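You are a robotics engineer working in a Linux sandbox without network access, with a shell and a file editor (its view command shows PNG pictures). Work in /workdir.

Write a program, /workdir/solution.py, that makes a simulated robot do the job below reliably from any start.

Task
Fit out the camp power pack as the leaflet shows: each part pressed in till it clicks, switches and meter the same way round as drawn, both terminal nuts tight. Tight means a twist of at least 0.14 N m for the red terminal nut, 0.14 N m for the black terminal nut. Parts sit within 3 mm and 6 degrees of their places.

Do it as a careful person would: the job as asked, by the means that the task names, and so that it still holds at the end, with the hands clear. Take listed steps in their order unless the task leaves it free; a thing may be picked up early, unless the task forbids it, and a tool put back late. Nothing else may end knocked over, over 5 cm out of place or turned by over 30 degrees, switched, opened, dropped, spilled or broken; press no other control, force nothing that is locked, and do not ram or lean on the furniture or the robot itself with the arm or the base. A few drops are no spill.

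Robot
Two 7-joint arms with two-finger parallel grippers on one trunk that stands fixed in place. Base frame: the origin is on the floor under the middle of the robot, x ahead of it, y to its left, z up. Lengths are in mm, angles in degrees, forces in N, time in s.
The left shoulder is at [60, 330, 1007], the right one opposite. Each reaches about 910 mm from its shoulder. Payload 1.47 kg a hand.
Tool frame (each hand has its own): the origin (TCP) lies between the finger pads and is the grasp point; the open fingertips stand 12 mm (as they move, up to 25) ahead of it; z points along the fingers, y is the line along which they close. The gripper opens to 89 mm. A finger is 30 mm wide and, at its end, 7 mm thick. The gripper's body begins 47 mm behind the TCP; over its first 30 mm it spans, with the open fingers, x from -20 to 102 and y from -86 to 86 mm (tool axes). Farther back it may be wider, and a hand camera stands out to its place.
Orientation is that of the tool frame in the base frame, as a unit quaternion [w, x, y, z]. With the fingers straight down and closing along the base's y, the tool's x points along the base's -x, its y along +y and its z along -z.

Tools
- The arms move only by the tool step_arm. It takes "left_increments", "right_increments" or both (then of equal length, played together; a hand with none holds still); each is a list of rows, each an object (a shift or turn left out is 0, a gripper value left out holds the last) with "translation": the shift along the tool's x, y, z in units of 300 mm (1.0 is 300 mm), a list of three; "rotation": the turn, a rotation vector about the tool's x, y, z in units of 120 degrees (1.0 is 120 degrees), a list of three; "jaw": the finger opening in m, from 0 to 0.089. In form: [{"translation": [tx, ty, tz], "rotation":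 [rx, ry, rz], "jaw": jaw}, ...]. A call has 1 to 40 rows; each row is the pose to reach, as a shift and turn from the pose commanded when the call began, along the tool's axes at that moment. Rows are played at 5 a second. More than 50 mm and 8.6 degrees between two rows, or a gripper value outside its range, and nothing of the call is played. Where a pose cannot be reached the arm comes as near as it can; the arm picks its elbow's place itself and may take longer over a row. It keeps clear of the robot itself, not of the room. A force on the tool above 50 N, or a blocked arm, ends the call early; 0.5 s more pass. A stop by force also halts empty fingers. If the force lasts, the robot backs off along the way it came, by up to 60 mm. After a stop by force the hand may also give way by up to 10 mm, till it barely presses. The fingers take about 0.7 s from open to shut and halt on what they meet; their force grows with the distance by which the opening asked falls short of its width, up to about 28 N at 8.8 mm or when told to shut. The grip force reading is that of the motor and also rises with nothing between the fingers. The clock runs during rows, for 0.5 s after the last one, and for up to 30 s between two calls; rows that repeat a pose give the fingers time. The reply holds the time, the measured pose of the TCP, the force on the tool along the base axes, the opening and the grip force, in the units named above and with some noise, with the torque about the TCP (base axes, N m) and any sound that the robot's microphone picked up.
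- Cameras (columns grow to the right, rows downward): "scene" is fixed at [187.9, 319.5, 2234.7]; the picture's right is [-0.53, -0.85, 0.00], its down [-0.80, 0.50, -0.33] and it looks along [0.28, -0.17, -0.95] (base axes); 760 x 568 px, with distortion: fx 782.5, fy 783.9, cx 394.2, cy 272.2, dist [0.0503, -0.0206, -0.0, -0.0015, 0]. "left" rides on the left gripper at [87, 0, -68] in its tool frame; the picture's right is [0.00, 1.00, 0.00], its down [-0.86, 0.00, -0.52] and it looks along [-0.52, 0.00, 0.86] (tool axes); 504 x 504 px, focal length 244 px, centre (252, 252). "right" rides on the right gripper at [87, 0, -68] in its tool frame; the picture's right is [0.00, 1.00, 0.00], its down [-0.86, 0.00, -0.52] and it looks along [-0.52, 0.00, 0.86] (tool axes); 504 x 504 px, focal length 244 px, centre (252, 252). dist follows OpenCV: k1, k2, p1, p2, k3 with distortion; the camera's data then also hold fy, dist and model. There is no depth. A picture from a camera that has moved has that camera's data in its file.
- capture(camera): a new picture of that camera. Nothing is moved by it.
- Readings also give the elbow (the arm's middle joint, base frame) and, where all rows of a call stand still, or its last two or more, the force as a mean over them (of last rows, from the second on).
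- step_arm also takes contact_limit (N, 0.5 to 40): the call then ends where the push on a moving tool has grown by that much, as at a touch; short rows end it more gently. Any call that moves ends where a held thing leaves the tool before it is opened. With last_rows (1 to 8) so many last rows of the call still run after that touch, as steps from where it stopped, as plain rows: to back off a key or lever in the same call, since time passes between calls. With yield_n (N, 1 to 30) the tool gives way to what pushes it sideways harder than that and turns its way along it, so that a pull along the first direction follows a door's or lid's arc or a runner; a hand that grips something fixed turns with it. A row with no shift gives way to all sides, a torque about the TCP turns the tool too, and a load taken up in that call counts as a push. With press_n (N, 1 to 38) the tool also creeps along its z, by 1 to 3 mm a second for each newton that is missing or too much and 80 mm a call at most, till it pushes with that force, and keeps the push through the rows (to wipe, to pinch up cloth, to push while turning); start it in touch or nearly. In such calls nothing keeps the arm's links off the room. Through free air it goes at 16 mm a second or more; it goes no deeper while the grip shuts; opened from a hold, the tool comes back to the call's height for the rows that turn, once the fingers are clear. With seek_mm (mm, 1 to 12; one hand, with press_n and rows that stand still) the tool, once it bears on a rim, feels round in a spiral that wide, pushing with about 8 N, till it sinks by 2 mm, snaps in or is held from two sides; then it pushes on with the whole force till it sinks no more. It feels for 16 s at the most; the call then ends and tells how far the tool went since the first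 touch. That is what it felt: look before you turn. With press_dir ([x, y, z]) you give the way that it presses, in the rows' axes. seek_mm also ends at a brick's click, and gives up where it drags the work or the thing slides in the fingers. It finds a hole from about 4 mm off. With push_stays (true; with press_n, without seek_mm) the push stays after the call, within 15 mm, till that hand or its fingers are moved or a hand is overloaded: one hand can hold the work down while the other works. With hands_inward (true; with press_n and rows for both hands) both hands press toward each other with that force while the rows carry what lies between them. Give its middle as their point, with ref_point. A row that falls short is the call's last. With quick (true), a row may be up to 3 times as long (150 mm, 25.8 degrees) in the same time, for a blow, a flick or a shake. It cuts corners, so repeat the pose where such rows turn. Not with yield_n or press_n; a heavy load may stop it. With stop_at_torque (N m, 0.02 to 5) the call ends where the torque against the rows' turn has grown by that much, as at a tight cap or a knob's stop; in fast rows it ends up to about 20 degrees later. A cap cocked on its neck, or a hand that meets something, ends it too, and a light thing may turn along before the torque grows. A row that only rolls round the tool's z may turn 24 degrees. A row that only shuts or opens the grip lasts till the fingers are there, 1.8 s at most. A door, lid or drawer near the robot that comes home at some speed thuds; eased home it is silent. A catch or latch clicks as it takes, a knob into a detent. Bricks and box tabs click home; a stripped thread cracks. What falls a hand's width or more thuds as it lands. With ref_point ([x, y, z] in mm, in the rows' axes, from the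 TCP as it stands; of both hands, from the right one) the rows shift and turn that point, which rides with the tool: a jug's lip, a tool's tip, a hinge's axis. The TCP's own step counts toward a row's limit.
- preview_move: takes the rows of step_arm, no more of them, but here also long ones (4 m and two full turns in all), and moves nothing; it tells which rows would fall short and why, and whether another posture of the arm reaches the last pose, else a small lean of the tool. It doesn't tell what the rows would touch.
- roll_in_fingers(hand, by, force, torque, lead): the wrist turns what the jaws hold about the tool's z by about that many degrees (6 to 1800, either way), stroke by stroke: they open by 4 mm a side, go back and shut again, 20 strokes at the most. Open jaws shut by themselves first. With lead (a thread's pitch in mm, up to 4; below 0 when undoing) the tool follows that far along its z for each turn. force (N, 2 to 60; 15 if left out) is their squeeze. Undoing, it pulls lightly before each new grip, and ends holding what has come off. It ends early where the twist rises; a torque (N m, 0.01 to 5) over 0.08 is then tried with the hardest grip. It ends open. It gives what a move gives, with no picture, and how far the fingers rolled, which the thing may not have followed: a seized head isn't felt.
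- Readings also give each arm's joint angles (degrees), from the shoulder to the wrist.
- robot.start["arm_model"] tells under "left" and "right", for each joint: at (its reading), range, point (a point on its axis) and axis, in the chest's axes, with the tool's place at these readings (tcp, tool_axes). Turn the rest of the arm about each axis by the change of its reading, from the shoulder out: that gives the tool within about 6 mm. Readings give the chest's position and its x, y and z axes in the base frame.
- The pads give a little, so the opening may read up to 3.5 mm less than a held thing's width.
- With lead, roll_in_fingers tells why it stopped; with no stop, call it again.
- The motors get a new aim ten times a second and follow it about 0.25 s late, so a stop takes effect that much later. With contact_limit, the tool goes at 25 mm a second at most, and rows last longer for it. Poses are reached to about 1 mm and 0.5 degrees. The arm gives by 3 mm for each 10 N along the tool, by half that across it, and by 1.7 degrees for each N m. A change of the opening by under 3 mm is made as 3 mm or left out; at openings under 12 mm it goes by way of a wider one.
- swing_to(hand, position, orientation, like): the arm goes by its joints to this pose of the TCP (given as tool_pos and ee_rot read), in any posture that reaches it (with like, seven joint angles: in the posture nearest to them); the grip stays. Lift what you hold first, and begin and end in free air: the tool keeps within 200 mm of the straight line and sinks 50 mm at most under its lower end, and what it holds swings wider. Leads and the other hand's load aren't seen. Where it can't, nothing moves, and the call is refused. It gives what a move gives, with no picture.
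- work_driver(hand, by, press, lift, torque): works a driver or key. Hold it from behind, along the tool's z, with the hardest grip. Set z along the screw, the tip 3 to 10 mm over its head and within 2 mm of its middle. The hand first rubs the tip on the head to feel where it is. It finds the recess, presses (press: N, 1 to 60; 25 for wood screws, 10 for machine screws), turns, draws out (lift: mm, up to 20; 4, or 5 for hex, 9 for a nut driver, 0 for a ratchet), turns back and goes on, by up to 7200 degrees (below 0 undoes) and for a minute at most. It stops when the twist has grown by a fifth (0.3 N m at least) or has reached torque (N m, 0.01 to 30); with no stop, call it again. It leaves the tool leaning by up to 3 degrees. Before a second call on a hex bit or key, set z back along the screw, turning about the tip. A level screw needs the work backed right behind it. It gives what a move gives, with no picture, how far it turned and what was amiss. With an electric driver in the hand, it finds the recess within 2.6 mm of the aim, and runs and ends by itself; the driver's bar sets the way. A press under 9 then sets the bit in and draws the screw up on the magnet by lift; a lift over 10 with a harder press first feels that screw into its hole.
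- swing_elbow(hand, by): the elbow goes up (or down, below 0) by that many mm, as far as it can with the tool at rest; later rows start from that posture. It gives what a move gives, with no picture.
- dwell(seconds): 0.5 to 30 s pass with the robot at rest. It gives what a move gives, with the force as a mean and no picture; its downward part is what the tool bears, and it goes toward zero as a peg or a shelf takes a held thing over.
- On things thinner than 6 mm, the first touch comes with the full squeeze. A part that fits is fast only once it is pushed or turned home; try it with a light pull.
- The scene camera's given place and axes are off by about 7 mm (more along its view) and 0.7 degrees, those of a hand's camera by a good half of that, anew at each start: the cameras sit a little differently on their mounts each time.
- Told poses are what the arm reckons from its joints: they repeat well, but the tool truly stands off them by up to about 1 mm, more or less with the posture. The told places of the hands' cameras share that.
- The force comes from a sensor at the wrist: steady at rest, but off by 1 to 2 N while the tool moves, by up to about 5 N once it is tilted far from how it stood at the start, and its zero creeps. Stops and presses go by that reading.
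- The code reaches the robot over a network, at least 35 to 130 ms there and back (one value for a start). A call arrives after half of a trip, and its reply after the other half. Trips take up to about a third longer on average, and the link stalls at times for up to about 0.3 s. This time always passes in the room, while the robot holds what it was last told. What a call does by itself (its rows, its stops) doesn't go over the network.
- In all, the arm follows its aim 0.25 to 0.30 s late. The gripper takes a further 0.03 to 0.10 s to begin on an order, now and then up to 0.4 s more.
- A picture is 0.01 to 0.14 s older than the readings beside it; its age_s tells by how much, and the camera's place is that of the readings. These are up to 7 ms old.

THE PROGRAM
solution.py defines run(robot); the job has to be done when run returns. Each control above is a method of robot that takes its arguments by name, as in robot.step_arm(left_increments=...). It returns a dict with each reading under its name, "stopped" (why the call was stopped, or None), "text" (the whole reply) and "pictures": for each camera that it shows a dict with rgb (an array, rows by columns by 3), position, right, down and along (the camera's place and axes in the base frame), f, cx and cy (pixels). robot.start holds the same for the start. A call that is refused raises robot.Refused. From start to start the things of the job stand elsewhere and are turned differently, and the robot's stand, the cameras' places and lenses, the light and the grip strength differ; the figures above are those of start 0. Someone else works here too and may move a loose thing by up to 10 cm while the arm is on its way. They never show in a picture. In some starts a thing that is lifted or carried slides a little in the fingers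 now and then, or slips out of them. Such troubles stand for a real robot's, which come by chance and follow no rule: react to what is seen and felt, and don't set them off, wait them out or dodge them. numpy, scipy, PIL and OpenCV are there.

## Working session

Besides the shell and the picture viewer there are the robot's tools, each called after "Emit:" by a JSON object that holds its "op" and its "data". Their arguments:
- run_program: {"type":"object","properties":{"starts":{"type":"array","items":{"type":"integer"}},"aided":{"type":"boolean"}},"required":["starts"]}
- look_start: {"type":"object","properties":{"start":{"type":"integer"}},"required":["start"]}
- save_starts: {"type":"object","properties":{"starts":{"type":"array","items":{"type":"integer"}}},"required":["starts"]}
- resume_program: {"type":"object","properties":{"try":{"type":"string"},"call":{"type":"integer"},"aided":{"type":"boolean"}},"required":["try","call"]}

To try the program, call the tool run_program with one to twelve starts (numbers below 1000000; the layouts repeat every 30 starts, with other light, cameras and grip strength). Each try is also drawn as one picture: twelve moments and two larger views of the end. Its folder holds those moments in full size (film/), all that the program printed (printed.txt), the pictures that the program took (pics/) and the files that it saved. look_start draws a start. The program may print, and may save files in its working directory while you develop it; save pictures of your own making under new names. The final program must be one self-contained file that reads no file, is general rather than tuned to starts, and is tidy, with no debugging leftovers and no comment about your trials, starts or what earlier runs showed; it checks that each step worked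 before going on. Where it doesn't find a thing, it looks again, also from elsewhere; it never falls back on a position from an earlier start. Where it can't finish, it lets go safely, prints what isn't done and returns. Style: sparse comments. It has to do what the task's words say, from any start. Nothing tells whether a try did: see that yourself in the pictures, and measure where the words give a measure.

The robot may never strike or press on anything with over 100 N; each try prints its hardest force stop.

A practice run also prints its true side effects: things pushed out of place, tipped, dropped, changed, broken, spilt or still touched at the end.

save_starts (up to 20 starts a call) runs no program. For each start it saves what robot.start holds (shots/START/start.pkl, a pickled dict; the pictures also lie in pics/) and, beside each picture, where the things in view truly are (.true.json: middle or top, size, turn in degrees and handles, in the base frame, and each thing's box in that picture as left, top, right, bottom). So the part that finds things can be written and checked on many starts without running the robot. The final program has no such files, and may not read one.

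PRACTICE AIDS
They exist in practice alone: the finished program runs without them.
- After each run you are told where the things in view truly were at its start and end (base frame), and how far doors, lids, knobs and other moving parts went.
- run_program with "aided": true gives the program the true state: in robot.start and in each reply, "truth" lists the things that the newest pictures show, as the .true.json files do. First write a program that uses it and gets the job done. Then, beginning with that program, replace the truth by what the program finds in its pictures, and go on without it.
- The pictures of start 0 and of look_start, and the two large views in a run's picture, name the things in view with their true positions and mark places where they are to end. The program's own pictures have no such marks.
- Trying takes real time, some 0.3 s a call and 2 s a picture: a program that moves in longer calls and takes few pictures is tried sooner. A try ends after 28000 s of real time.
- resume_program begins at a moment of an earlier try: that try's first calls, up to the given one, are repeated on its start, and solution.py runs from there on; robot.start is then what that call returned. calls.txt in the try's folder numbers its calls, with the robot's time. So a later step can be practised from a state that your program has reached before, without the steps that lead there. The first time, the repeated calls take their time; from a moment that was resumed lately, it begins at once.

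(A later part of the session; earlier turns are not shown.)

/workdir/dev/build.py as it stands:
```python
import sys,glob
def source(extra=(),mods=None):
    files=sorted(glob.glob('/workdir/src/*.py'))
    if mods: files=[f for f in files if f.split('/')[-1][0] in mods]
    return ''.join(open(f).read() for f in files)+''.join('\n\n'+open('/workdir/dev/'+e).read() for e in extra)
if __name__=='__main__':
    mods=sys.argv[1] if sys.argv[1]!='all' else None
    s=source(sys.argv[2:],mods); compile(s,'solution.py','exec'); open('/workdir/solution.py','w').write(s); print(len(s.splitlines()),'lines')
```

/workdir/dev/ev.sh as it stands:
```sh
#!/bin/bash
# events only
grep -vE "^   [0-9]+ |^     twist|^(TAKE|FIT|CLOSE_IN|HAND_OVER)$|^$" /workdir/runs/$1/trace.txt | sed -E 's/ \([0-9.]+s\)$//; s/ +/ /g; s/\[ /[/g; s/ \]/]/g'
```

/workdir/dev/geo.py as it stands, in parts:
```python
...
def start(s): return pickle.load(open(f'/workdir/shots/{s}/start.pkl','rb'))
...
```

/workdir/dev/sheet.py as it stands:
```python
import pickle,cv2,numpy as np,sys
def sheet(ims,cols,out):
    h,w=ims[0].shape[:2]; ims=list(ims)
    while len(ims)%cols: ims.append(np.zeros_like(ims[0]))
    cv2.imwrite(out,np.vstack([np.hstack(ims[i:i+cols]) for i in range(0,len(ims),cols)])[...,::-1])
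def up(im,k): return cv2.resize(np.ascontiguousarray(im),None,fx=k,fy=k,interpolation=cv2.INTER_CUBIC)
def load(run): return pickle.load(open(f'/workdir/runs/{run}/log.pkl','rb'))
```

Emit:
{"op": "run_program", "data": {"starts": [0,1,2,3,7,12,13,15,21,24,25,28]}}

```text
start 0: the simulator could not run this start; take another

start 1: the program ran to its end; ended at 590 s after 263 calls; force stops 0; side effects: none; picture: runs/027_start1/film.png
truly, at the start (base frame, mm): yellow blade fuse middle [552.0, 67.0, 744.0], turned 102.0 degrees; yellow blade fuse middle [250.0, 288.0, 744.0], turned 18.0 degrees; green blade fuse middle [212.0, 303.0, 744.0], turned 151.0 degrees; orange blade fuse middle [224.0, 174.0, 744.0], turned 174.0 degrees; red blade fuse middle [391.0, 191.0, 744.0], turned -102.0 degrees; blue blade fuse middle [599.0, 209.0, 744.0], turned 25.0 degrees; blue switch module middle [595.0, 132.0, 751.0], turned 161.0 degrees; yellow switch module middle [278.0, 487.0, 751.0], turned 122.0 degrees; green switch module middle [366.0, 443.0, 751.0], turned -17.0 degrees; red switch module middle [573.0, 352.0, 751.0], turned 146.0 degrees; lighter outlet middle [283.0, -355.0, 754.0], turned 106.0 degrees; lighter outlet middle [243.0, -285.0, 754.0], turned -127.0 degrees; usb outlet middle [582.0, -478.0, 754.0], turned 68.0 degrees; volt meter middle [250.0, -26.0, 754.0], turned -122.0 degrees; grey relay middle [401.0, -317.0, 754.0], turned -4.0 degrees; grey relay middle [299.0, -527.0, 754.0], turned -116.0 degrees
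truly, at the end (base frame, mm): yellow blade fuse middle [552.0, 67.0, 744.0], turned 102.0 degrees; yellow blade fuse middle [250.0, 288.0, 744.0], turned 18.0 degrees; green blade fuse middle [212.0, 303.0, 744.0], turned 151.0 degrees; orange blade fuse middle [224.0, 174.0, 744.0], turned 174.0 degrees; red blade fuse middle [391.0, 191.0, 744.0], turned -102.0 degrees; blue blade fuse middle [599.0, 209.0, 744.0], turned 25.0 degrees; blue switch module middle [595.0, 132.0, 751.0], turned 161.0 degrees; yellow switch module middle [278.0, 487.0, 751.0], turned 122.0 degrees; green switch module middle [366.0, 443.0, 751.0], turned -17.0 degrees; red switch module middle [573.0, 352.0, 751.0], turned 146.0 degrees; lighter outlet middle [283.0, -355.0, 754.0], turned 106.0 degrees; lighter outlet middle [243.0, -285.0, 754.0], turned -127.0 degrees; usb outlet middle [582.0, -478.0, 754.0], turned 68.0 degrees; volt meter middle [250.0, -26.0, 754.0], turned -122.0 degrees; grey relay middle [401.0, -317.0, 754.0], turned -4.0 degrees; grey relay middle [299.0, -527.0, 754.0], turned -116.0 degrees
nd: no free way
black lighter outlet: no free way
left hand: no free way
left hand: no free way
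left hand: no free way
GAVE UP black lighter outlet Trouble('the black lighter outlet could not be fitted')
left hand: no free way
left hand: no free way
left hand: no free way
black lighter outlet: no free way
left hand: no free way
left hand: no free way
left hand: no free way
black lighter outlet: no free way
left hand: no free way
left hand: no free way
left hand: no free way
black lighter outlet: no free way
left hand: no free way
left hand: no free way
left hand: no free way
black lighter outlet: no free way
left hand: no free way
left hand: no free way
left hand: no free way
black lighter outlet: no free way
left hand: no free way
left hand: no free way
left hand: no free way
black lighter outlet: no free way
left hand: no free way
left hand: no free way
left hand: no free way
black lighter outlet: no free way
left hand: no free way
left hand: no free way
left hand: no free way
black lighter outlet: no free way
left hand: no free way
left hand: no free way
left hand: no free way
GAVE UP black lighter outlet Trouble('the black lighter outlet could not be fitted')
left hand: no free way
left hand: no free way
left hand: no free way
blue USB outlet: no free way
left hand: no free way
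left hand: no free way
left hand: no free way
blue USB outlet: no free way
left hand: no free way
left hand: no free way
left hand: no free way
blue USB outlet: no free way
left hand: no free way
left hand: no free way
left hand: no free way
blue USB outlet: no free way
left hand: no free way
left hand: no free way
left hand: no free way
blue USB outlet: no free way
left hand: no free way
left hand: no free way
left hand: no free way
blue USB outlet: no free way
left hand: no free way
left hand: no free way
left hand: no free way
blue USB outlet: no free way
left hand: no free way
left hand: no free way
left hand: no free way
blue USB outlet: no free way
left hand: no free way
left hand: no free way
left hand: no free way
GAVE UP blue USB outlet Trouble('the blue USB outlet could not be fitted')
left hand: no free way
left hand: no free way
left hand: no free way
Stopped: too many.
left hand: no free way
left hand: no free way
left hand: no free way
Not fitted: blue USB outlet, white volt meter, blue switch, yellow switch, green switch, red switch, grey relay, grey relay, yellow fuse, yellow fuse, green fuse, orange fuse, red fuse, blue fuse, clear cover, red key
real time 1528

start 2: the program ran to its end; ended at 2871 s after 1478 calls; force stops 1, the hardest at 68 N; side effects: none; picture: runs/027_start2/film.png
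truly, at the start (base frame, mm): yellow blade fuse middle [483.0, 386.0, 744.0], turned 54.0 degrees; yellow blade fuse middle [646.0, 456.0, 744.0], turned 67.0 degrees; green blade fuse middle [592.0, 582.0, 744.0], turned -109.0 degrees; orange blade fuse middle [489.0, 462.0, 744.0], turned 0.0 degrees; red blade fuse middle [842.0, 247.0, 744.0], turned 118.0 degrees; blue blade fuse middle [730.0, 369.0, 744.0], turned 128.0 degrees; blue switch module middle [711.0, 534.0, 751.0], turned -1.0 degrees; yellow switch module middle [731.0, 622.0, 751.0], turned 12.0 degrees; green switch module middle [487.0, 123.0, 751.0], turned -125.0 degrees; red switch module middle [493.0, 237.0, 751.0], turned -75.0 degrees; lighter outlet middle [489.0, 27.0, 754.0], turned -103.0 degrees; lighter outlet middle [837.0, 5.0, 754.0], turned -178.0 degrees; usb outlet middle [603.0, -210.0, 754.0], turned -10.0 degrees; volt meter middle [499.0, -104.0, 754.0], turned 132.0 degrees; grey relay middle [713.0, -375.0, 754.0], turned 76.0 degrees; grey relay middle [638.0, -273.0, 754.0], turned -142.0 degrees
truly, at the end (base frame, mm): yellow blade fuse middle [538.0, 162.0, 824.0], turned 103.0 degrees; yellow blade fuse middle [531.0, 192.0, 824.0], turned 102.0 degrees; green blade fuse middle [545.0, 131.0, 824.0], turned 103.0 degrees; orange blade fuse middle [552.0, 101.0, 824.0], turned 103.0 degrees; red blade fuse middle [559.0, 71.0, 824.0], turned 103.0 degrees; blue blade fuse middle [566.0, 41.0, 824.0], turned 103.0 degrees; blue switch module middle [597.0, 207.0, 823.0], turned -77.0 degrees; yellow switch module middle [608.0, 159.0, 833.0], turned -77.0 degrees; green switch module middle [618.0, 119.0, 823.0], turned -77.0 degrees; red switch module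 middle [627.0, 75.0, 823.0], turned -77.0 degrees; lighter outlet middle [658.0, 221.0, 823.0], turned -89.0 degrees; lighter outlet middle [669.0, 172.0, 823.0], turned -38.0 degrees; usb outlet middle [680.0, 123.0, 823.0], turned -78.0 degrees; volt meter middle [692.0, 75.0, 823.0], turned -78.0 degrees; grey relay middle [640.0, 22.0, 832.0], turned 13.0 degrees; grey relay middle [652.0, -32.0, 832.0], turned -77.0 degrees
yellow switch: the switch does not go into its place
right hand: the right arm stopped short (stopped in row 2 (right hand): the arm was blocked; the commanded pose is now the measured one)
right hand: the yellow switch slipped out of the fingers
yellow switch: the yellow switch is not to be seen
GAVE UP yellow switch Trouble('the yellow switch could not be fitted')
green switch: the left arm stopped short (stopped (left hand): the force on the tool passed its limit at 68 N (the readings are from after the stop); the commanded pose is now the measured one)
green switch: the fingers met something on their way to the green switch
green switch: the right arm stopped short (None)
right hand: the right arm stopped short (None)
green switch: the fingers met something on their way to the green switch
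All parts are fitted.
real time 5277

start 3: the simulator could not run this start; take another

start 7: the program ran to its end; ended at 2302 s after 1243 calls; force stops 1, the hardest at 50 N; side effects: none; picture: runs/027_start7/film.png
truly, at the start (base frame, mm): yellow blade fuse middle [647.0, 355.0, 744.0], turned -11.0 degrees; yellow blade fuse middle [384.0, 502.0, 744.0], turned 180.0 degrees; green blade fuse middle [522.0, 495.0, 744.0], turned -76.0 degrees; orange blade fuse middle [408.0, 192.0, 744.0], turned 67.0 degrees; red blade fuse middle [704.0, 259.0, 744.0], turned -96.0 degrees; blue blade fuse middle [365.0, 277.0, 744.0], turned -138.0 degrees; blue switch module middle [601.0, 263.0, 751.0], turned 72.0 degrees; yellow switch module middle [515.0, 432.0, 751.0], turned 17.0 degrees; green switch module middle [682.0, 519.0, 751.0], turned 146.0 degrees; red switch module middle [535.0, 585.0, 751.0], turned 150.0 degrees; lighter outlet middle [524.0, -477.0, 754.0], turned -8.0 degrees; lighter outlet middle [484.0, -163.0, 754.0], turned 24.0 degrees; usb outlet middle [703.0, -176.0, 754.0], turned -43.0 degrees; volt meter middle [494.0, -355.0, 754.0], turned 118.0 degrees; grey relay middle [609.0, -231.0, 754.0], turned 175.0 degrees; grey relay middle [404.0, -199.0, 754.0], turned 32.0 degrees
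truly, at the end (base frame, mm): yellow blade fuse middle [493.0, 149.0, 824.0], turned 90.0 degrees; yellow blade fuse middle [493.0, 180.0, 824.0], turned -91.0 degrees; green blade fuse middle [493.0, 118.0, 824.0], turned 90.0 degrees; orange blade fuse middle [493.0, 87.0, 824.0], turned -90.0 degrees; red blade fuse middle [493.0, 56.0, 825.0], turned 89.0 degrees; blue blade fuse middle [493.0, 25.0, 824.0], turned -91.0 degrees; blue switch module middle [561.0, 180.0, 823.0], turned -90.0 degrees; red switch module middle [560.0, 45.0, 824.0], turned -90.0 degrees; lighter outlet middle [623.0, 130.0, 823.0], turned -78.0 degrees; usb outlet middle [623.0, 80.0, 823.0], turned 93.0 degrees; volt meter middle [623.0, 30.0, 823.0], turned -90.0 degrees; grey relay middle [561.0, -10.0, 832.0], turned 0.0 degrees; grey relay middle [561.0, -65.0, 832.0], turned -179.0 degrees; red terminal nut middle [623.0, -25.0, 839.0], turned 69.0 degrees; black terminal nut middle [623.0, -84.0, 839.0], turned 142.0 degrees; red isolator plug middle [493.0, -65.0, 829.0], turned -90.0 degrees
black nut: the fingers did not close on the black nut as expected
green fuse: the fuse does not go into its place
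red key: the red key slipped out of the fingers
All parts are fitted.
real time 4545

start 12: the program ran to its end; ended at 2317 s after 1212 calls; force stops 0; side effects: none; picture: runs/027_start12/film.png
truly, at the start (base frame, mm): yellow blade fuse middle [428.0, 471.0, 744.0], turned -85.0 degrees; yellow blade fuse middle [445.0, 412.0, 744.0], turned 171.0 degrees; green blade fuse middle [430.0, 103.0, 744.0], turned -72.0 degrees; orange blade fuse middle [484.0, 236.0, 744.0], turned -90.0 degrees; red blade fuse middle [763.0, 495.0, 744.0], turned 7.0 degrees; blue blade fuse middle [504.0, 534.0, 744.0], turned 160.0 degrees; blue switch module middle [787.0, 16.0, 751.0], turned 164.0 degrees; yellow switch module middle [748.0, 121.0, 751.0], turned 170.0 degrees; green switch module middle [571.0, 584.0, 751.0], turned -1.0 degrees; red switch module middle [611.0, 297.0, 751.0], turned 66.0 degrees; lighter outlet middle [627.0, -232.0, 754.0], turned -126.0 degrees; lighter outlet middle [452.0, -269.0, 754.0], turned 67.0 degrees; usb outlet middle [486.0, -406.0, 754.0], turned -16.0 degrees; volt meter middle [441.0, -135.0, 754.0], turned 158.0 degrees; grey relay middle [716.0, -178.0, 754.0], turned 159.0 degrees; grey relay middle [737.0, -95.0, 754.0], turned -92.0 degrees
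truly, at the end (base frame, mm): yellow blade fuse middle [543.0, 149.0, 825.0], turned 90.0 degrees; yellow blade fuse middle [543.0, 180.0, 824.0], turned 90.0 degrees; green blade fuse middle [543.0, 118.0, 824.0], turned -90.0 degrees; orange blade fuse middle [543.0, 87.0, 824.0], turned 90.0 degrees; red blade fuse middle [543.0, 56.0, 824.0], turned 90.0 degrees; blue blade fuse middle [543.0, 25.0, 824.0], turned 89.0 degrees; blue switch module middle [611.0, 180.0, 824.0], turned -90.0 degrees; yellow switch module middle [611.0, 135.0, 824.0], turned -90.0 degrees; green switch module middle [611.0, 90.0, 824.0], turned -90.0 degrees; red switch module middle [611.0, 45.0, 824.0], turned -90.0 degrees; lighter outlet middle [673.0, 130.0, 823.0], turned 163.0 degrees; lighter outlet middle [673.0, 180.0, 823.0], turned 97.0 degrees; usb outlet middle [673.0, 80.0, 823.0], turned -89.0 degrees; volt meter middle [673.0, 30.0, 823.0], turned -89.0 degrees; grey relay middle [611.0, -10.0, 832.0], turned -180.0 degrees; grey relay middle [611.0, -65.0, 832.0], turned 89.0 degrees
All parts are fitted.
real time 4384

start 13: the program ran to its end; ended at 2962 s after 1704 calls; force stops 0; side effects: none; picture: runs/027_start13/film.png
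truly, at the start (base frame, mm): yellow blade fuse middle [682.0, 462.0, 744.0], turned -72.0 degrees; yellow blade fuse middle [553.0, 214.0, 744.0], turned -82.0 degrees; green blade fuse middle [710.0, 549.0, 744.0], turned -43.0 degrees; orange blade fuse middle [562.0, 564.0, 744.0], turned 3.0 degrees; red blade fuse middle [505.0, 305.0, 744.0], turned -9.0 degrees; blue blade fuse middle [560.0, 144.0, 744.0], turned 110.0 degrees; blue switch module middle [859.0, 62.0, 751.0], turned -27.0 degrees; yellow switch module middle [525.0, 406.0, 751.0], turned -54.0 degrees; green switch module middle [674.0, 303.0, 751.0], turned 140.0 degrees; red switch module middle [542.0, 325.0, 751.0], turned -18.0 degrees; lighter outlet middle [511.0, -138.0, 754.0], turned -167.0 degrees; lighter outlet middle [750.0, -181.0, 754.0], turned 104.0 degrees; usb outlet middle [570.0, -430.0, 754.0], turned -102.0 degrees; volt meter middle [579.0, -169.0, 754.0], turned 3.0 degrees; grey relay middle [609.0, -242.0, 754.0], turned 110.0 degrees; grey relay middle [856.0, -32.0, 754.0], turned -145.0 degrees
truly, at the end (base frame, mm): yellow blade fuse middle [643.0, 180.0, 824.0], turned 90.0 degrees; yellow blade fuse middle [643.0, 149.0, 824.0], turned -91.0 degrees; green blade fuse middle [643.0, 118.0, 824.0], turned 90.0 degrees; orange blade fuse middle [643.0, 87.0, 824.0], turned 90.0 degrees; red blade fuse middle [643.0, 56.0, 824.0], turned 91.0 degrees; blue blade fuse middle [643.0, 25.0, 824.0], turned 90.0 degrees; blue switch module middle [711.0, 180.0, 823.0], turned -90.0 degrees; yellow switch module middle [711.0, 135.0, 823.0], turned -90.0 degrees; green switch module middle [711.0, 90.0, 824.0], turned -90.0 degrees; red switch module middle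 [711.0, 45.0, 823.0], turned -90.0 degrees; lighter outlet middle [773.0, 180.0, 823.0], turned -142.0 degrees; lighter outlet middle [773.0, 130.0, 823.0], turned 66.0 degrees; usb outlet middle [773.0, 80.0, 823.0], turned -92.0 degrees; volt meter middle [773.0, 30.0, 823.0], turned -93.0 degrees; grey relay middle [711.0, -10.0, 832.0], turned -90.0 degrees; grey relay middle [711.0, -65.0, 832.0], turned -90.0 degrees
red nut: the fingers did not close on the red nut as expected
All parts are fitted.
real time 5576

start 15: the program ran to its end; ended at 3087 s after 1832 calls; force stops 0; side effects: none; picture: runs/027_start15/film.png
truly, at the start (base frame, mm): yellow blade fuse middle [538.0, 72.0, 744.0], turned -27.0 degrees; yellow blade fuse middle [872.0, 337.0, 744.0], turned -113.0 degrees; green blade fuse middle [863.0, 72.0, 744.0], turned -111.0 degrees; orange blade fuse middle [803.0, 590.0, 744.0], turned 79.0 degrees; red blade fuse middle [558.0, 202.0, 744.0], turned 42.0 degrees; blue blade fuse middle [648.0, 289.0, 744.0], turned 111.0 degrees; blue switch module middle [597.0, 537.0, 751.0], turned 45.0 degrees; yellow switch module middle [665.0, 469.0, 751.0], turned -173.0 degrees; green switch module middle [536.0, 273.0, 751.0], turned 100.0 degrees; red switch module middle [834.0, 425.0, 751.0], turned 53.0 degrees; lighter outlet middle [629.0, -184.0, 754.0], turned -126.0 degrees; lighter outlet middle [541.0, -95.0, 754.0], turned 128.0 degrees; usb outlet middle [576.0, -336.0, 754.0], turned -99.0 degrees; volt meter middle [532.0, 13.0, 754.0], turned -88.0 degrees; grey relay middle [635.0, -468.0, 754.0], turned -14.0 degrees; grey relay middle [725.0, -161.0, 754.0], turned 115.0 degrees
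truly, at the end (base frame, mm): yellow blade fuse middle [643.0, 180.0, 824.0], turned -91.0 degrees; yellow blade fuse middle [643.0, 149.0, 824.0], turned 90.0 degrees; green blade fuse middle [643.0, 118.0, 824.0], turned 90.0 degrees; orange blade fuse middle [643.0, 87.0, 824.0], turned 89.0 degrees; red blade fuse middle [643.0, 56.0, 824.0], turned -90.0 degrees; blue blade fuse middle [643.0, 25.0, 824.0], turned 90.0 degrees; blue switch module middle [711.0, 180.0, 823.0], turned -90.0 degrees; yellow switch module middle [711.0, 135.0, 823.0], turned -90.0 degrees; green switch module middle [711.0, 90.0, 823.0], turned -90.0 degrees; red switch module middle [711.0, 45.0, 823.0], turned -90.0 degrees; lighter outlet middle [773.0, 130.0, 823.0], turned -96.0 degrees; lighter outlet middle [773.0, 180.0, 823.0], turned 118.0 degrees; usb outlet middle [773.0, 80.0, 823.0], turned -90.0 degrees; volt meter middle [773.0, 30.0, 823.0], turned -90.0 degrees; grey relay middle [711.0, -10.0, 832.0], turned -90.0 degrees; grey relay middle [711.0, -65.0, 832.0], turned 0.0 degrees
blue USB outlet: the fingers did not close on the blue USB outlet as expected
All parts are fitted.
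real time 5618

start 21: the program ran to its end; ended at 2416 s after 1280 calls; force stops 2, the hardest at 50 N; side effects: none; picture: runs/027_start21/film.png
truly, at the start (base frame, mm): yellow blade fuse middle [309.0, 346.0, 744.0], turned 7.0 degrees; yellow blade fuse middle [404.0, 578.0, 744.0], turned -76.0 degrees; green blade fuse middle [583.0, 638.0, 744.0], turned -51.0 degrees; orange blade fuse middle [447.0, 688.0, 744.0], turned 51.0 degrees; red blade fuse middle [291.0, 21.0, 744.0], turned -139.0 degrees; blue blade fuse middle [285.0, 501.0, 744.0], turned -42.0 degrees; blue switch module middle [430.0, 406.0, 751.0], turned -164.0 degrees; yellow switch module middle [492.0, 593.0, 751.0], turned -57.0 degrees; green switch module middle [608.0, 324.0, 751.0], turned 104.0 degrees; red switch module middle [446.0, 480.0, 751.0], turned -94.0 degrees; lighter outlet middle [561.0, -316.0, 754.0], turned -18.0 degrees; lighter outlet middle [289.0, 248.0, 754.0], turned -78.0 degrees; usb outlet middle [388.0, -118.0, 754.0], turned -179.0 degrees; volt meter middle [488.0, -102.0, 754.0], turned 14.0 degrees; grey relay middle [316.0, -34.0, 754.0], turned -179.0 degrees; grey relay middle [514.0, -5.0, 754.0], turned 99.0 degrees
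truly, at the end (base frame, mm): yellow blade fuse middle [393.0, 330.0, 824.0], turned -90.0 degrees; yellow blade fuse middle [393.0, 299.0, 824.0], turned 90.0 degrees; green blade fuse middle [393.0, 268.0, 824.0], turned 90.0 degrees; orange blade fuse middle [393.0, 237.0, 824.0], turned 90.0 degrees; red blade fuse middle [393.0, 206.0, 825.0], turned 90.0 degrees; blue blade fuse middle [393.0, 175.0, 824.0], turned 90.0 degrees; blue switch module middle [461.0, 330.0, 823.0], turned -90.0 degrees; yellow switch module middle [461.0, 285.0, 823.0], turned -90.0 degrees; green switch module middle [461.0, 240.0, 824.0], turned -90.0 degrees; red switch module middle [460.0, 195.0, 830.0], turned -90.0 degrees; lighter outlet middle [523.0, 280.0, 823.0], turned -77.0 degrees; lighter outlet middle [523.0, 330.0, 823.0], turned 83.0 degrees; usb outlet middle [523.0, 230.0, 823.0], turned 95.0 degrees; volt meter middle [523.0, 180.0, 823.0], turned -90.0 degrees; grey relay middle [461.0, 140.0, 832.0], turned -180.0 degrees; grey relay middle [461.0, 85.0, 832.0], turned 90.0 degrees
red switch: the red switch slipped out of the fingers
right hand: the right arm stopped short (stopped in row 3 (right hand): the held thing left the tool; the commanded pose is now the measured one)
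red switch: the red switch is not to be seen
GAVE UP red switch Trouble('the red switch could not be fitted')
grey relay: the left arm stopped short (None)
yellow fuse: the right arm stopped short (None)
All parts are fitted.
real time 4565

start 24: the simulator could not run this start; take another

start 25: the program ran to its end; ended at 8 s after 1 calls; force stops 0; side effects: none; picture: runs/027_start25/film.png
truly, at the start (base frame, mm): yellow blade fuse middle [551.0, 498.0, 744.0], turned 37.0 degrees; yellow blade fuse middle [577.0, 305.0, 744.0], turned -125.0 degrees; green blade fuse middle [453.0, 55.0, 744.0], turned -67.0 degrees; orange blade fuse middle [442.0, 132.0, 744.0], turned -169.0 degrees; red blade fuse middle [441.0, 192.0, 744.0], turned -88.0 degrees; blue blade fuse middle [636.0, 331.0, 744.0], turned -41.0 degrees; blue switch module middle [792.0, 463.0, 751.0], turned -37.0 degrees; yellow switch module middle [687.0, 467.0, 751.0], turned -114.0 degrees; green switch module middle [590.0, 393.0, 751.0], turned 0.0 degrees; red switch module middle [819.0, 402.0, 751.0], turned 132.0 degrees; lighter outlet middle [481.0, -400.0, 754.0], turned -14.0 degrees; lighter outlet middle [683.0, -261.0, 754.0], turned -103.0 degrees; usb outlet middle [464.0, -217.0, 754.0], turned -158.0 degrees; volt meter middle [565.0, -255.0, 754.0], turned -138.0 degrees; grey relay middle [607.0, -324.0, 754.0], turned 84.0 degrees; grey relay middle [747.0, -226.0, 754.0], turned 144.0 degrees
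truly, at the end (base frame, mm): yellow blade fuse middle [551.0, 498.0, 744.0], turned 37.0 degrees; yellow blade fuse middle [577.0, 305.0, 744.0], turned -125.0 degrees; green blade fuse middle [453.0, 55.0, 744.0], turned -67.0 degrees; orange blade fuse middle [442.0, 132.0, 744.0], turned -169.0 degrees; red blade fuse middle [441.0, 192.0, 744.0], turned -88.0 degrees; blue blade fuse middle [636.0, 331.0, 744.0], turned -41.0 degrees; blue switch module middle [792.0, 463.0, 751.0], turned -37.0 degrees; yellow switch module middle [687.0, 467.0, 751.0], turned -114.0 degrees; green switch module middle [590.0, 393.0, 751.0], turned 0.0 degrees; red switch module middle [819.0, 402.0, 751.0], turned 132.0 degrees; lighter outlet middle [481.0, -400.0, 754.0], turned -14.0 degrees; lighter outlet middle [683.0, -261.0, 754.0], turned -103.0 degrees; usb outlet middle [464.0, -217.0, 754.0], turned -158.0 degrees; volt meter middle [565.0, -255.0, 754.0], turned -138.0 degrees; grey relay middle [607.0, -324.0, 754.0], turned 84.0 degrees; grey relay middle [747.0, -226.0, 754.0], turned 144.0 degrees
Stopped: no free way.
left hand: no free way
left hand: no free way
left hand: no free way
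Not fitted: red nut, black nut, black lighter outlet, black lighter outlet, blue USB outlet, white volt meter, blue switch, yellow switch, green switch, red switch, grey relay, grey relay, yellow fuse, yellow fuse, green fuse, orange fuse, red fuse, blue fuse, clear cover, red key
real time 12

start 28: the program ran to its end; ended at 2260 s after 1280 calls; force stops 3, the hardest at 54 N; side effects: none; picture: runs/027_start28/film.png
truly, at the start (base frame, mm): yellow blade fuse middle [408.0, 161.0, 744.0], turned 87.0 degrees; yellow blade fuse middle [657.0, 542.0, 744.0], turned 77.0 degrees; green blade fuse middle [626.0, 310.0, 744.0], turned 28.0 degrees; orange blade fuse middle [510.0, 396.0, 744.0], turned -139.0 degrees; red blade fuse middle [519.0, 497.0, 744.0], turned 80.0 degrees; blue blade fuse middle [397.0, 221.0, 744.0], turned 154.0 degrees; blue switch module middle [367.0, 438.0, 751.0], turned -122.0 degrees; yellow switch module middle [542.0, 641.0, 751.0], turned 44.0 degrees; green switch module middle [415.0, 105.0, 751.0], turned -165.0 degrees; red switch module middle [657.0, 490.0, 751.0], turned 81.0 degrees; lighter outlet middle [492.0, -224.0, 754.0], turned -20.0 degrees; lighter outlet middle [398.0, -91.0, 754.0], turned 115.0 degrees; usb outlet middle [598.0, -113.0, 754.0], turned -163.0 degrees; volt meter middle [403.0, -20.0, 754.0], turned 119.0 degrees; grey relay middle [477.0, -103.0, 754.0], turned -42.0 degrees; grey relay middle [668.0, -115.0, 754.0], turned 115.0 degrees
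truly, at the end (base frame, mm): yellow blade fuse middle [493.0, 199.0, 824.0], turned -90.0 degrees; yellow blade fuse middle [493.0, 230.0, 824.0], turned 89.0 degrees; green blade fuse middle [493.0, 168.0, 824.0], turned 89.0 degrees; orange blade fuse middle [493.0, 137.0, 824.0], turned 90.0 degrees; red blade fuse middle [493.0, 106.0, 824.0], turned 90.0 degrees; blue blade fuse middle [493.0, 75.0, 824.0], turned -91.0 degrees; blue switch module middle [561.0, 230.0, 824.0], turned -90.0 degrees; yellow switch module middle [561.0, 185.0, 823.0], turned -90.0 degrees; green switch module middle [561.0, 140.0, 823.0], turned -91.0 degrees; red switch module middle [561.0, 95.0, 823.0], turned -90.0 degrees; lighter outlet middle [623.0, 230.0, 823.0], turned 9.0 degrees; lighter outlet middle [623.0, 180.0, 823.0], turned -170.0 degrees; usb outlet middle [623.0, 130.0, 823.0], turned -89.0 degrees; volt meter middle [623.0, 80.0, 823.0], turned -91.0 degrees; grey relay middle [561.0, -15.0, 832.0], turned 179.0 degrees; grey relay middle [561.0, 40.0, 832.0], turned -180.0 degrees
orange fuse: the fuse does not go into its place
All parts are fitted.
real time 4558
```

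```bash
cd /workdir; ls runs | grep 027; ls runs/027_start1; dev/ev.sh 027_start1 | head -60; cat runs/027_start25/trace.txt | cut -c1-220 | head
```

```text
027_start0
027_start1
027_start12
027_start13
027_start15
027_start2
027_start21
027_start24
027_start25
027_start28
027_start3
027_start7
calls.txt
film
film.png
log.pkl
pics
printed.txt
solution.py
states.pkl
trace.txt
DISCOVER 22 
STOCK missing []
STEP 0 red nut call 63 t=90
PLAN 2.1 red nut right at [497. -265. 749.] lean 0 w28 o42 snug=True to None
CONFIRM* red nut True fit 0.72 moved [0.4 -1.] 0.3
PACK 0.82 [0. 0.4 0.] [-0. 0. -0.]
LOCATE 0.48 [0.1 0. 0.1] [0. -0.1 0.]
PRESSED False 7N h=8.1
INSPECT fit 0.52 proud -0.5 clicked False
STEP 1 black nut call 146 t=289
PLAN 3.6 black nut right at [249. -444. 749.] lean 18 w28 o42 snug=True to None
CONFIRM* black nut True fit 0.79 moved [1.1 0.2] 0.7
PACK 0.68 [-0. 0.3 -0.2] [-0. -0. -0.]
LOCATE 0.51 [-1. 0.1 -0.3] [-0. -0.1 0.]
PRESSED False 4N h=6.8
INSPECT fit 0.54 proud -0.7 clicked False
STEP 2 black lighter outlet call 229 t=479
PLAN 1.4 black lighter outlet left at [244. -285. 755.] lean 0 w36 o50 snug=True to None
TROUBLE in close_in: the left arm stopped short (None)
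RECOVER
PLAN 1.5 black lighter outlet left at [244. -285. 755.] lean 0 w36 o50 snug=True to None
TROUBLE in close_in: the left arm stopped short (None)
RECOVER
PLAN 1.5 black lighter outlet left at [244. -285. 755.] lean 0 w36 o50 snug=True to None
TROUBLE in close_in: the left arm stopped short (None)
RECOVER
PLAN 1.5 black lighter outlet left at [244. -285. 755.] lean 0 w36 o50 snug=True to None
TROUBLE in close_in: the left arm stopped short (None)
RECOVER
PLAN 1.7 black lighter outlet left at [244. -285. 755.] lean 0 w36 o50 snug=True to None
TROUBLE in close_in: the left arm stopped short (None)
RECOVER
PLAN 1.7 black lighter outlet left at [244. -285. 755.] lean 0 w36 o50 snug=True to None
TROUBLE in close_in: the left arm stopped short (None)
RECOVER
PLAN 1.8 black lighter outlet left at [283. -354. 755.] lean 12 w36 o50 snug=True to None
TROUBLE in close_in: no free way
RECOVER
PLAN 1.9 black lighter outlet left at [283. -354. 755.] lean 12 w36 o50 snug=True to None
TROUBLE in close_in: no free way
RECOVER
TROUBLE in step: the black lighter outlet could not be fitted
GAVE UP Traceback (most recent call last):
 File "solution.py", line 2574, in _go_on
 _job_step(self, *a)
 ~~~~~~~~~^^^^^^^^^^
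 File "solution.py", line 2467, in outer
 out = inner(self, *a, **k)
 File "solution.py", line 2363, in step
 raise Trouble(f"the {colour} {kind.name} could not be fitted")
<run_path>.Trouble: the black lighter outlet could not be fitted
RECOVER
STEP 3 black lighter outlet call 263 t=590
PLAN 1.4 black lighter outlet left at [244. -285. 755.] lean 0 w36 o50 snug=True to None
TROUBLE in close_in: no free way
RECOVER
PLAN 1.5 black lighter outlet left at [244. -285. 755.] lean 0 w36 o50 snug=True to None
TROUBLE in close_in: no free way
RECOVER
PLAN 1.5 black lighter outlet left at [244. -285. 755.] lean 0 w36 o50 snug=True to None
RECOVER
   1 [8|12] swing r  p=[249.7, -609.8, 1059.8] f=[0.2, 0.3, 0.1] o=88.8/0.1 q=[-56, -28, 0, 128, 0, 80, 0]  
```

```bash
cd /workdir; sed -n '/^STEP 2 /,/^STEP 3 /p' runs/027_start1/trace.txt | cut -c1-260 | head -52; cd dev; cat > t_tmp.py <<'E'
from off import *
s=start(25)
for k in s:
    if k not in('pictures','arm_model','text'): print(k,s[k])
print(s['arm_model']['left']['range'])
E
python t_tmp.py
```

```text
STEP 2 black lighter outlet call 229 t=479
CLOSE_IN
PLAN 1.4 black lighter outlet left at [ 244. -285.  755.] lean 0 w36 o50 snug=True to None (0.9s)
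   230 [483|1325] swing r  p=[249.0, -609.8, 1060.2] f=[-0.2, -0.2, -0.5] o=36.9/0.1 q=[-55, -28, -1, 128, 0, 80, 0]  
   231 [484|1328]  l  p=[249.9, 610.1, 1059.8] f=[-0.6, -0.3, 0.0] o=50.0/0.0 q=[-55, -27, -1, 128, 0, 80, 0]  
   232 [487|1331]  l  p=[210.4, 551.7, 1340.8] f=[-0.5, -0.3, 0.3] o=50.0/0.0 q=[-52, -13, -2, 62, -1, 131, 1]  
   233 [491|1334] swing l  p=[160.3, -8.6, 1339.9] f=[-0.3, -0.3, -0.1] o=50.0/0.1 q=[65, 7, 11, 38, -2, 135, -17]  
   234 [494|1337]  l  p=[224.1, -216.1, 978.8] f=[-0.5, 0.0, 0.0] o=50.0/0.0 q=[63, 20, 13, 90, -5, 71, -15]  
TROUBLE in close_in: the left arm stopped short (None)
RECOVER
   235 [497|1340]  l  p=[161.6, -7.6, 1340.4] f=[-0.3, -0.2, -0.3] o=50.0/0.0 q=[60, 6, 17, 39, -3, 134, -16]  
   236 [500|1343] swing l  p=[209.6, 551.8, 1340.3] f=[-0.5, 0.0, -0.1] o=50.0/0.0 q=[-53, -13, -2, 62, 0, 131, 0]  
   237 [502|1346]  l  p=[249.7, 611.5, 1060.2] f=[-0.7, -0.2, 0.6] o=50.0/0.1 q=[-53, -27, -2, 127, -2, 80, 2]  
CLOSE_IN
PLAN 1.5 black lighter outlet left at [ 244. -285.  755.] lean 0 w36 o50 snug=True to None (1.0s)
   238 [506|1350]  l  p=[209.2, 552.7, 1340.0] f=[-0.6, 0.3, 0.4] o=50.0/0.0 q=[-52, -14, -2, 63, -1, 130, 1]  
   239 [510|1353] swing l  p=[160.1, -7.9, 1340.5] f=[-0.8, 0.2, -0.1] o=50.0/0.0 q=[64, 6, 12, 40, -2, 134, 14]  
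   240 [512|1357]  l  p=[212.3, -184.8, 1029.3] f=[-0.6, 0.1, -0.2] o=50.0/0.1 q=[62, 12, 14, 92, -3, 76, 14]  
TROUBLE in close_in: the left arm stopped short (None)
RECOVER
   241 [515|1360]  l  p=[161.0, -5.5, 1340.0] f=[-0.8, 0.4, 0.0] o=50.0/0.1 q=[60, 6, 17, 40, -2, 134, 14]  
   242 [519|1363] swing l  p=[210.0, 552.3, 1339.9] f=[-0.7, 0.1, -0.2] o=50.0/0.1 q=[-53, -13, -2, 62, 0, 131, 0]  
   243 [521|1365]  l  p=[249.7, 610.5, 1060.5] f=[-0.7, 0.0, 0.2] o=50.0/0.1 q=[-52, -28, -3, 128, -2, 80, 2]  
CLOSE_IN
PLAN 1.5 black lighter outlet left at [ 244. -285.  755.] lean 0 w36 o50 snug=True to None (1.0s)
   244 [524|1370]  l  p=[210.5, 552.5, 1340.6] f=[-0.2, 0.0, 0.1] o=50.0/0.0 q=[-52, -14, -3, 63, -1, 131, 1]  
   245 [528|1373] swing l  p=[160.5, -8.4, 1339.5] f=[-0.7, -0.1, -0.4] o=50.0/0.0 q=[66, 7, 9, 38, -1, 135, -62]  
   246 [530|1377]  l  p=[208.7, -165.7, 1066.9] f=[-0.7, -0.3, -0.2] o=50.0/0.0 q=[63, 8, 11, 91, -2, 81, -62]  
TROUBLE in close_in: the left arm stopped short (None)
RECOVER
   247 [533|1380] swing l  p=[529.9, 251.9, 1100.7] f=[-0.6, -0.1, 0.1] o=50.0/0.1 q=[27, 0, -18, 95, 0, 85, -30]  
   248 [537|1383] swing l  p=[250.0, 609.9, 1059.8] f=[-0.6, 0.0, -0.1] o=50.0/0.1 q=[-55, -28, -1, 128, 0, 80, 0]  
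CLOSE_IN
PLAN 1.5 black lighter outlet left at [ 244. -285.  755.] lean 0 w36 o50 snug=True to None (1.0s)
   249 [540|1387]  l  p=[212.0, 551.4, 1339.9] f=[-0.8, 0.0, -0.2] o=50.0/0.0 q=[-52, -14, -2, 63, -1, 130, 1]  
   250 [544|1391] swing l  p=[160.8, -7.8, 1340.0] f=[-0.6, 0.2, 0.2] o=50.0/0.2 q=[69, 6, 6, 40, -1, 134, 73]  
   251 [547|1395]  l  p=[221.0, -217.2, 977.3] f=[-0.6, -0.1, 0.1] o=50.0/0.0 q=[66, 19, 9, 90, -3, 70, 74]  
TROUBLE in close_in: the left arm stopped short (None)
RECOVER
   252 [550|1398]  l  p=[160.0, -7.8, 1340.4] f=[-0.7, 0.4, 0.0] o=50.0/0.1 q=[64, 7, 13, 39, -2, 134, 74]  
   253 [554|1402] swing l  p=[210.9, 552.4, 1340.0] f=[-0.6, 0.0, -0.1] o=50.0/0.1 q=[-53, -13, -2, 62, 0, 131, 1]  
   254 [556|1405]  l  p=[249.1, 609.8, 1060.0] f=[-0.4, -0.2, 0.5] o=50.0/0.1 q=[-53, -28, -2, 128, -1, 80, 1]  
CLOSE_IN
PLAN 1.7 black lighter outlet left at [ 244. -285.  755.] lean 0 w36 o50 snug=True to None (1.0s)
   255 [560|1409]  l  p=[209.9, 551.6, 1340.2] f=[-0.3, 0.2, -0.2] o=50.0/0.0 q=[-52, -14, -2, 63, -1, 131, 1]  
   256 [563|1413] swing l  p=[160.5, -8.3, 1339.8] f=[-0.7, -0.2, -0.1] o=50.0/0.1 q=[66, 7, 10, 39, -2, 134, 118]  
   257 [567|1417]  l  p=[228.5, -233.7, 948.1] f=[-0.8, 0.0, 0.1] o=50.0/0.1 q=[64, 24, 12, 89, -5, 68, 121]  
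TROUBLE in close_in: the left arm stopped short (None)
RECOVER
   258 [571|1421]  l  p=[160.6, -8.7, 1339.3] f=[-0.7, -0.2, 0.0] o=50.0/0.0 q=[61, 7, 16, 39, -2, 134, 119]  
   259 [575|1426] swing l  p=[211.0, 551.7, 1339.2] f=[-0.6, -0.1, -0.1] o=50.0/0.1 q=[-53, -14, -2, 63, 0, 131, 1]  
   260 [577|1428]  l  p=[247.9, 610.6, 1061.0] f=[-0.6, -0.1, 0.3] o=50.0/0.0 q=[-53, -28, -3, 128, -1, 80, 1]  
stopped None
time_s 0.0
left_tool_pos [479.8, 333.1, 1020.8]
left_ee_rot [0.0, -0.002, 1.0, 0.001]
left_ft_force [-0.1, 0.0, 0.1]
left_wrist_torque [0.0, -0.02, 0.0]
left_opening 88.8
left_gripper_force 0.1
left_joint angles [-89.9, 48.4, 114.5, 116.6, -43.0, 88.9, -144.1]
left_elbow [108.3, 534.8, 1217.9]
right_tool_pos [506.1, -81.7, 1071.2]
right_ee_rot [0.0, 0.0, 1.0, 0.0]
right_ft_force [-0.1, -0.1, 0.1]
right_wrist_torque [0.01, -0.02, 0.0]
right_opening 88.8
right_gripper_force 0.1
right_joint angles [6.9, 6.8, 23.9, 92.3, -2.8, 81.5, -148.9]
right_elbow [139.0, -299.0, 1291.8]
chest position [0.1, 0.1, 1006.9]
chest axes [[1.0, 0.0, 0.0], [0.0, 1.0, 0.0], [0.0, 0.0, 1.0]]
[[-175.0, 175.0], [-116.0, 118.0], [-175.0, 175.0], [-3.0, 181.0], [-175.0, 175.0], [-95.0, 178.0], [-175.0, 175.0]]
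```

View /workdir/runs/027_start1/film.png

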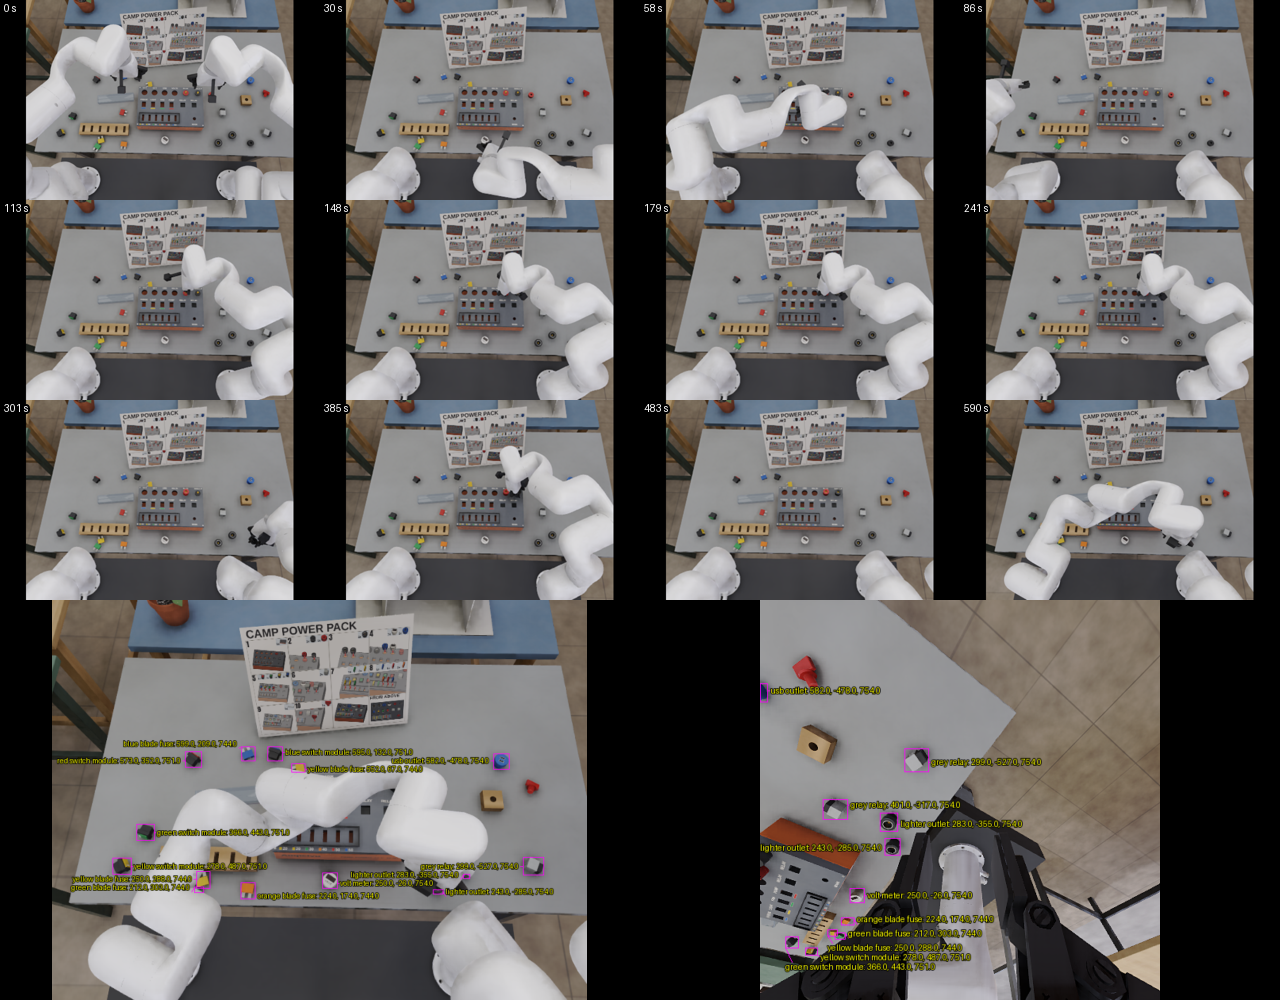

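```bash
cd /workdir; for r in 2 7 21 28; do echo "== $r"; grep -nE "TROUBLE|force on the tool passed|blocked|left the tool|REFUSED" runs/027_start$r/trace.txt | cut -c1-230 | sed -E 's/ q=\[[^]]*\]//; s/ +/ /g'; done
```

```text
== 2
684:REFUSED swing_to it found no way there; nothing moved
705:REFUSED swing_to it found no way there; nothing moved
739:TROUBLE in press_in: the switch does not go into its place
740:TROUBLE in fit: the switch does not go into its place
744: 604 [1181|2448] r p=[617.5, 168.7, 868.0] f=[0.3, 0.6, -0.4] o=25.2/27.7 stopped in row 2 (right hand): the arm was blocked; the commanded pose is now the measured one 
745:TROUBLE in lay_down: the right arm stopped short (stopped in row 2 (right hand): the arm was blocked; the commanded pose is now the measured one)
746:TROUBLE in set_aside: the right arm stopped short (stopped in row 2 (right hand): the arm was blocked; the commanded pose is now the measured one)
749: 605 [1183|2453] r p=[605.7, 157.9, 928.5] f=[-0.3, 0.5, -1.0] o=11.9/0.1 stopped in row 2 (right hand): the held thing left the tool; the commanded pose is now the measured one 
750:TROUBLE in lay_down: the yellow switch slipped out of the fingers
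751:TROUBLE in set_aside: the yellow switch slipped out of the fingers
838:TROUBLE in close_in: the yellow switch is not to be seen
841:TROUBLE in step: the yellow switch could not be fitted
877: 723 [1490|2883] swing l p=[491.0, 146.4, 856.7] f=[0.7, -0.7, -0.2] o=40.0/0.3 stopped (left hand): the force on the tool passed its limit at 68 N (the readings are from after the stop); th
878:TROUBLE in close_in: the left arm stopped short (stopped (left hand): the force on the tool passed its limit at 68 N (the readings are from after the stop); the commanded pose is now the measured one)
894:TROUBLE in take: the fingers met something on their way to the green switch
910:TROUBLE in take: the right arm stopped short (None)
924:TROUBLE in take: the fingers met something on their way to the green switch
1072:REFUSED swing_to it found no way there; nothing moved
1189:REFUSED swing_to it found no way there; nothing moved
1783:REFUSED swing_to it found no way there; nothing moved
== 7
169:TROUBLE in take: the fingers did not close on the black nut as expected
715:REFUSED swing_to it found no way there; nothing moved
1043:TROUBLE in press_in: the fuse does not go into its place
1044:TROUBLE in fit: the fuse does not go into its place
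1134: 932 [1758|3558] r p=[491.2, 116.7, 865.7] f=[0.4, -0.5, -0.3] o=0.0/22.9 stopped in row 3 (right hand): the force on the tool passed its limit at 50 N (the readings are from after the stop);
1449: 1186 [2209|4392] r p=[629.3, -240.5, 923.6] f=[-0.2, -0.2, 0.0] o=1.9/0.0 stopped in row 3 (right hand): the held thing left the tool; the commanded pose is now the measured one heard: thud
1450:TROUBLE in hand_over: the red key slipped out of the fingers
1475:REFUSED swing_to it found no way there; nothing moved
1491:REFUSED swing_to it found no way there; nothing moved
== 21
705:TROUBLE in seek: the red switch slipped out of the fingers
706:TROUBLE in press_in: the red switch slipped out of the fingers
707:TROUBLE in fit: the red switch slipped out of the fingers
710: 587 [1162|2425] r p=[440.0, 159.0, 928.7] f=[0.3, -0.6, -1.5] o=20.5/0.1 stopped in row 3 (right hand): the held thing left the tool; the commanded pose is now the measured one 
784:TROUBLE in close_in: the red switch is not to be seen
787:TROUBLE in step: the red switch could not be fitted
887:TROUBLE in close_in: the left arm stopped short (None)
970: 823 [1593|3038] l p=[460.4, 97.7, 876.4] f=[-0.7, 0.5, 0.4] o=0.0/22.9 stopped in row 3 (left hand): the force on the tool passed its limit at 50 N (the readings are from after the stop); th
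993:TROUBLE in lay_down: the right arm stopped short (None)
1156:REFUSED swing_to it found no way there; nothing moved
1290: 1081 [2079|3966] r p=[406.2, 236.0, 866.5] f=[0.5, -0.6, 1.1] o=0.0/22.4 stopped in row 3 (right hand): the force on the tool passed its limit at 50 N (the readings are from after the stop);
== 28
449:REFUSED swing_to it found no way there; nothing moved
633: 522 [972|2174] l p=[561.3, 139.4, 863.1] f=[0.4, -0.6, 0.2] o=0.0/16.7 stopped in row 3 (left hand): the force on the tool passed its limit at 50 N (the readings are from after the stop); t
795:REFUSED swing_to it found no way there; nothing moved
797:REFUSED swing_to it found no way there; nothing moved
813:REFUSED swing_to it found no way there; nothing moved
847: 696 [1260|2684] l p=[561.0, -15.2, 874.5] f=[-0.2, -0.2, 1.9] o=0.0/22.7 stopped in row 3 (left hand): the force on the tool passed its limit at 54 N (the readings are from after the stop); 
1205:TROUBLE in press_in: the fuse does not go into its place
1206:TROUBLE in fit: the fuse does not go into its place
1356: 1110 [1988|4073] r p=[483.8, 106.4, 867.4] f=[-0.9, 1.0, 1.0] o=0.0/21.8 stopped in row 3 (right hand): the force on the tool passed its limit at 50 N (the readings are from after the stop); 
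1504:REFUSED swing_to it found no way there; nothing moved
```

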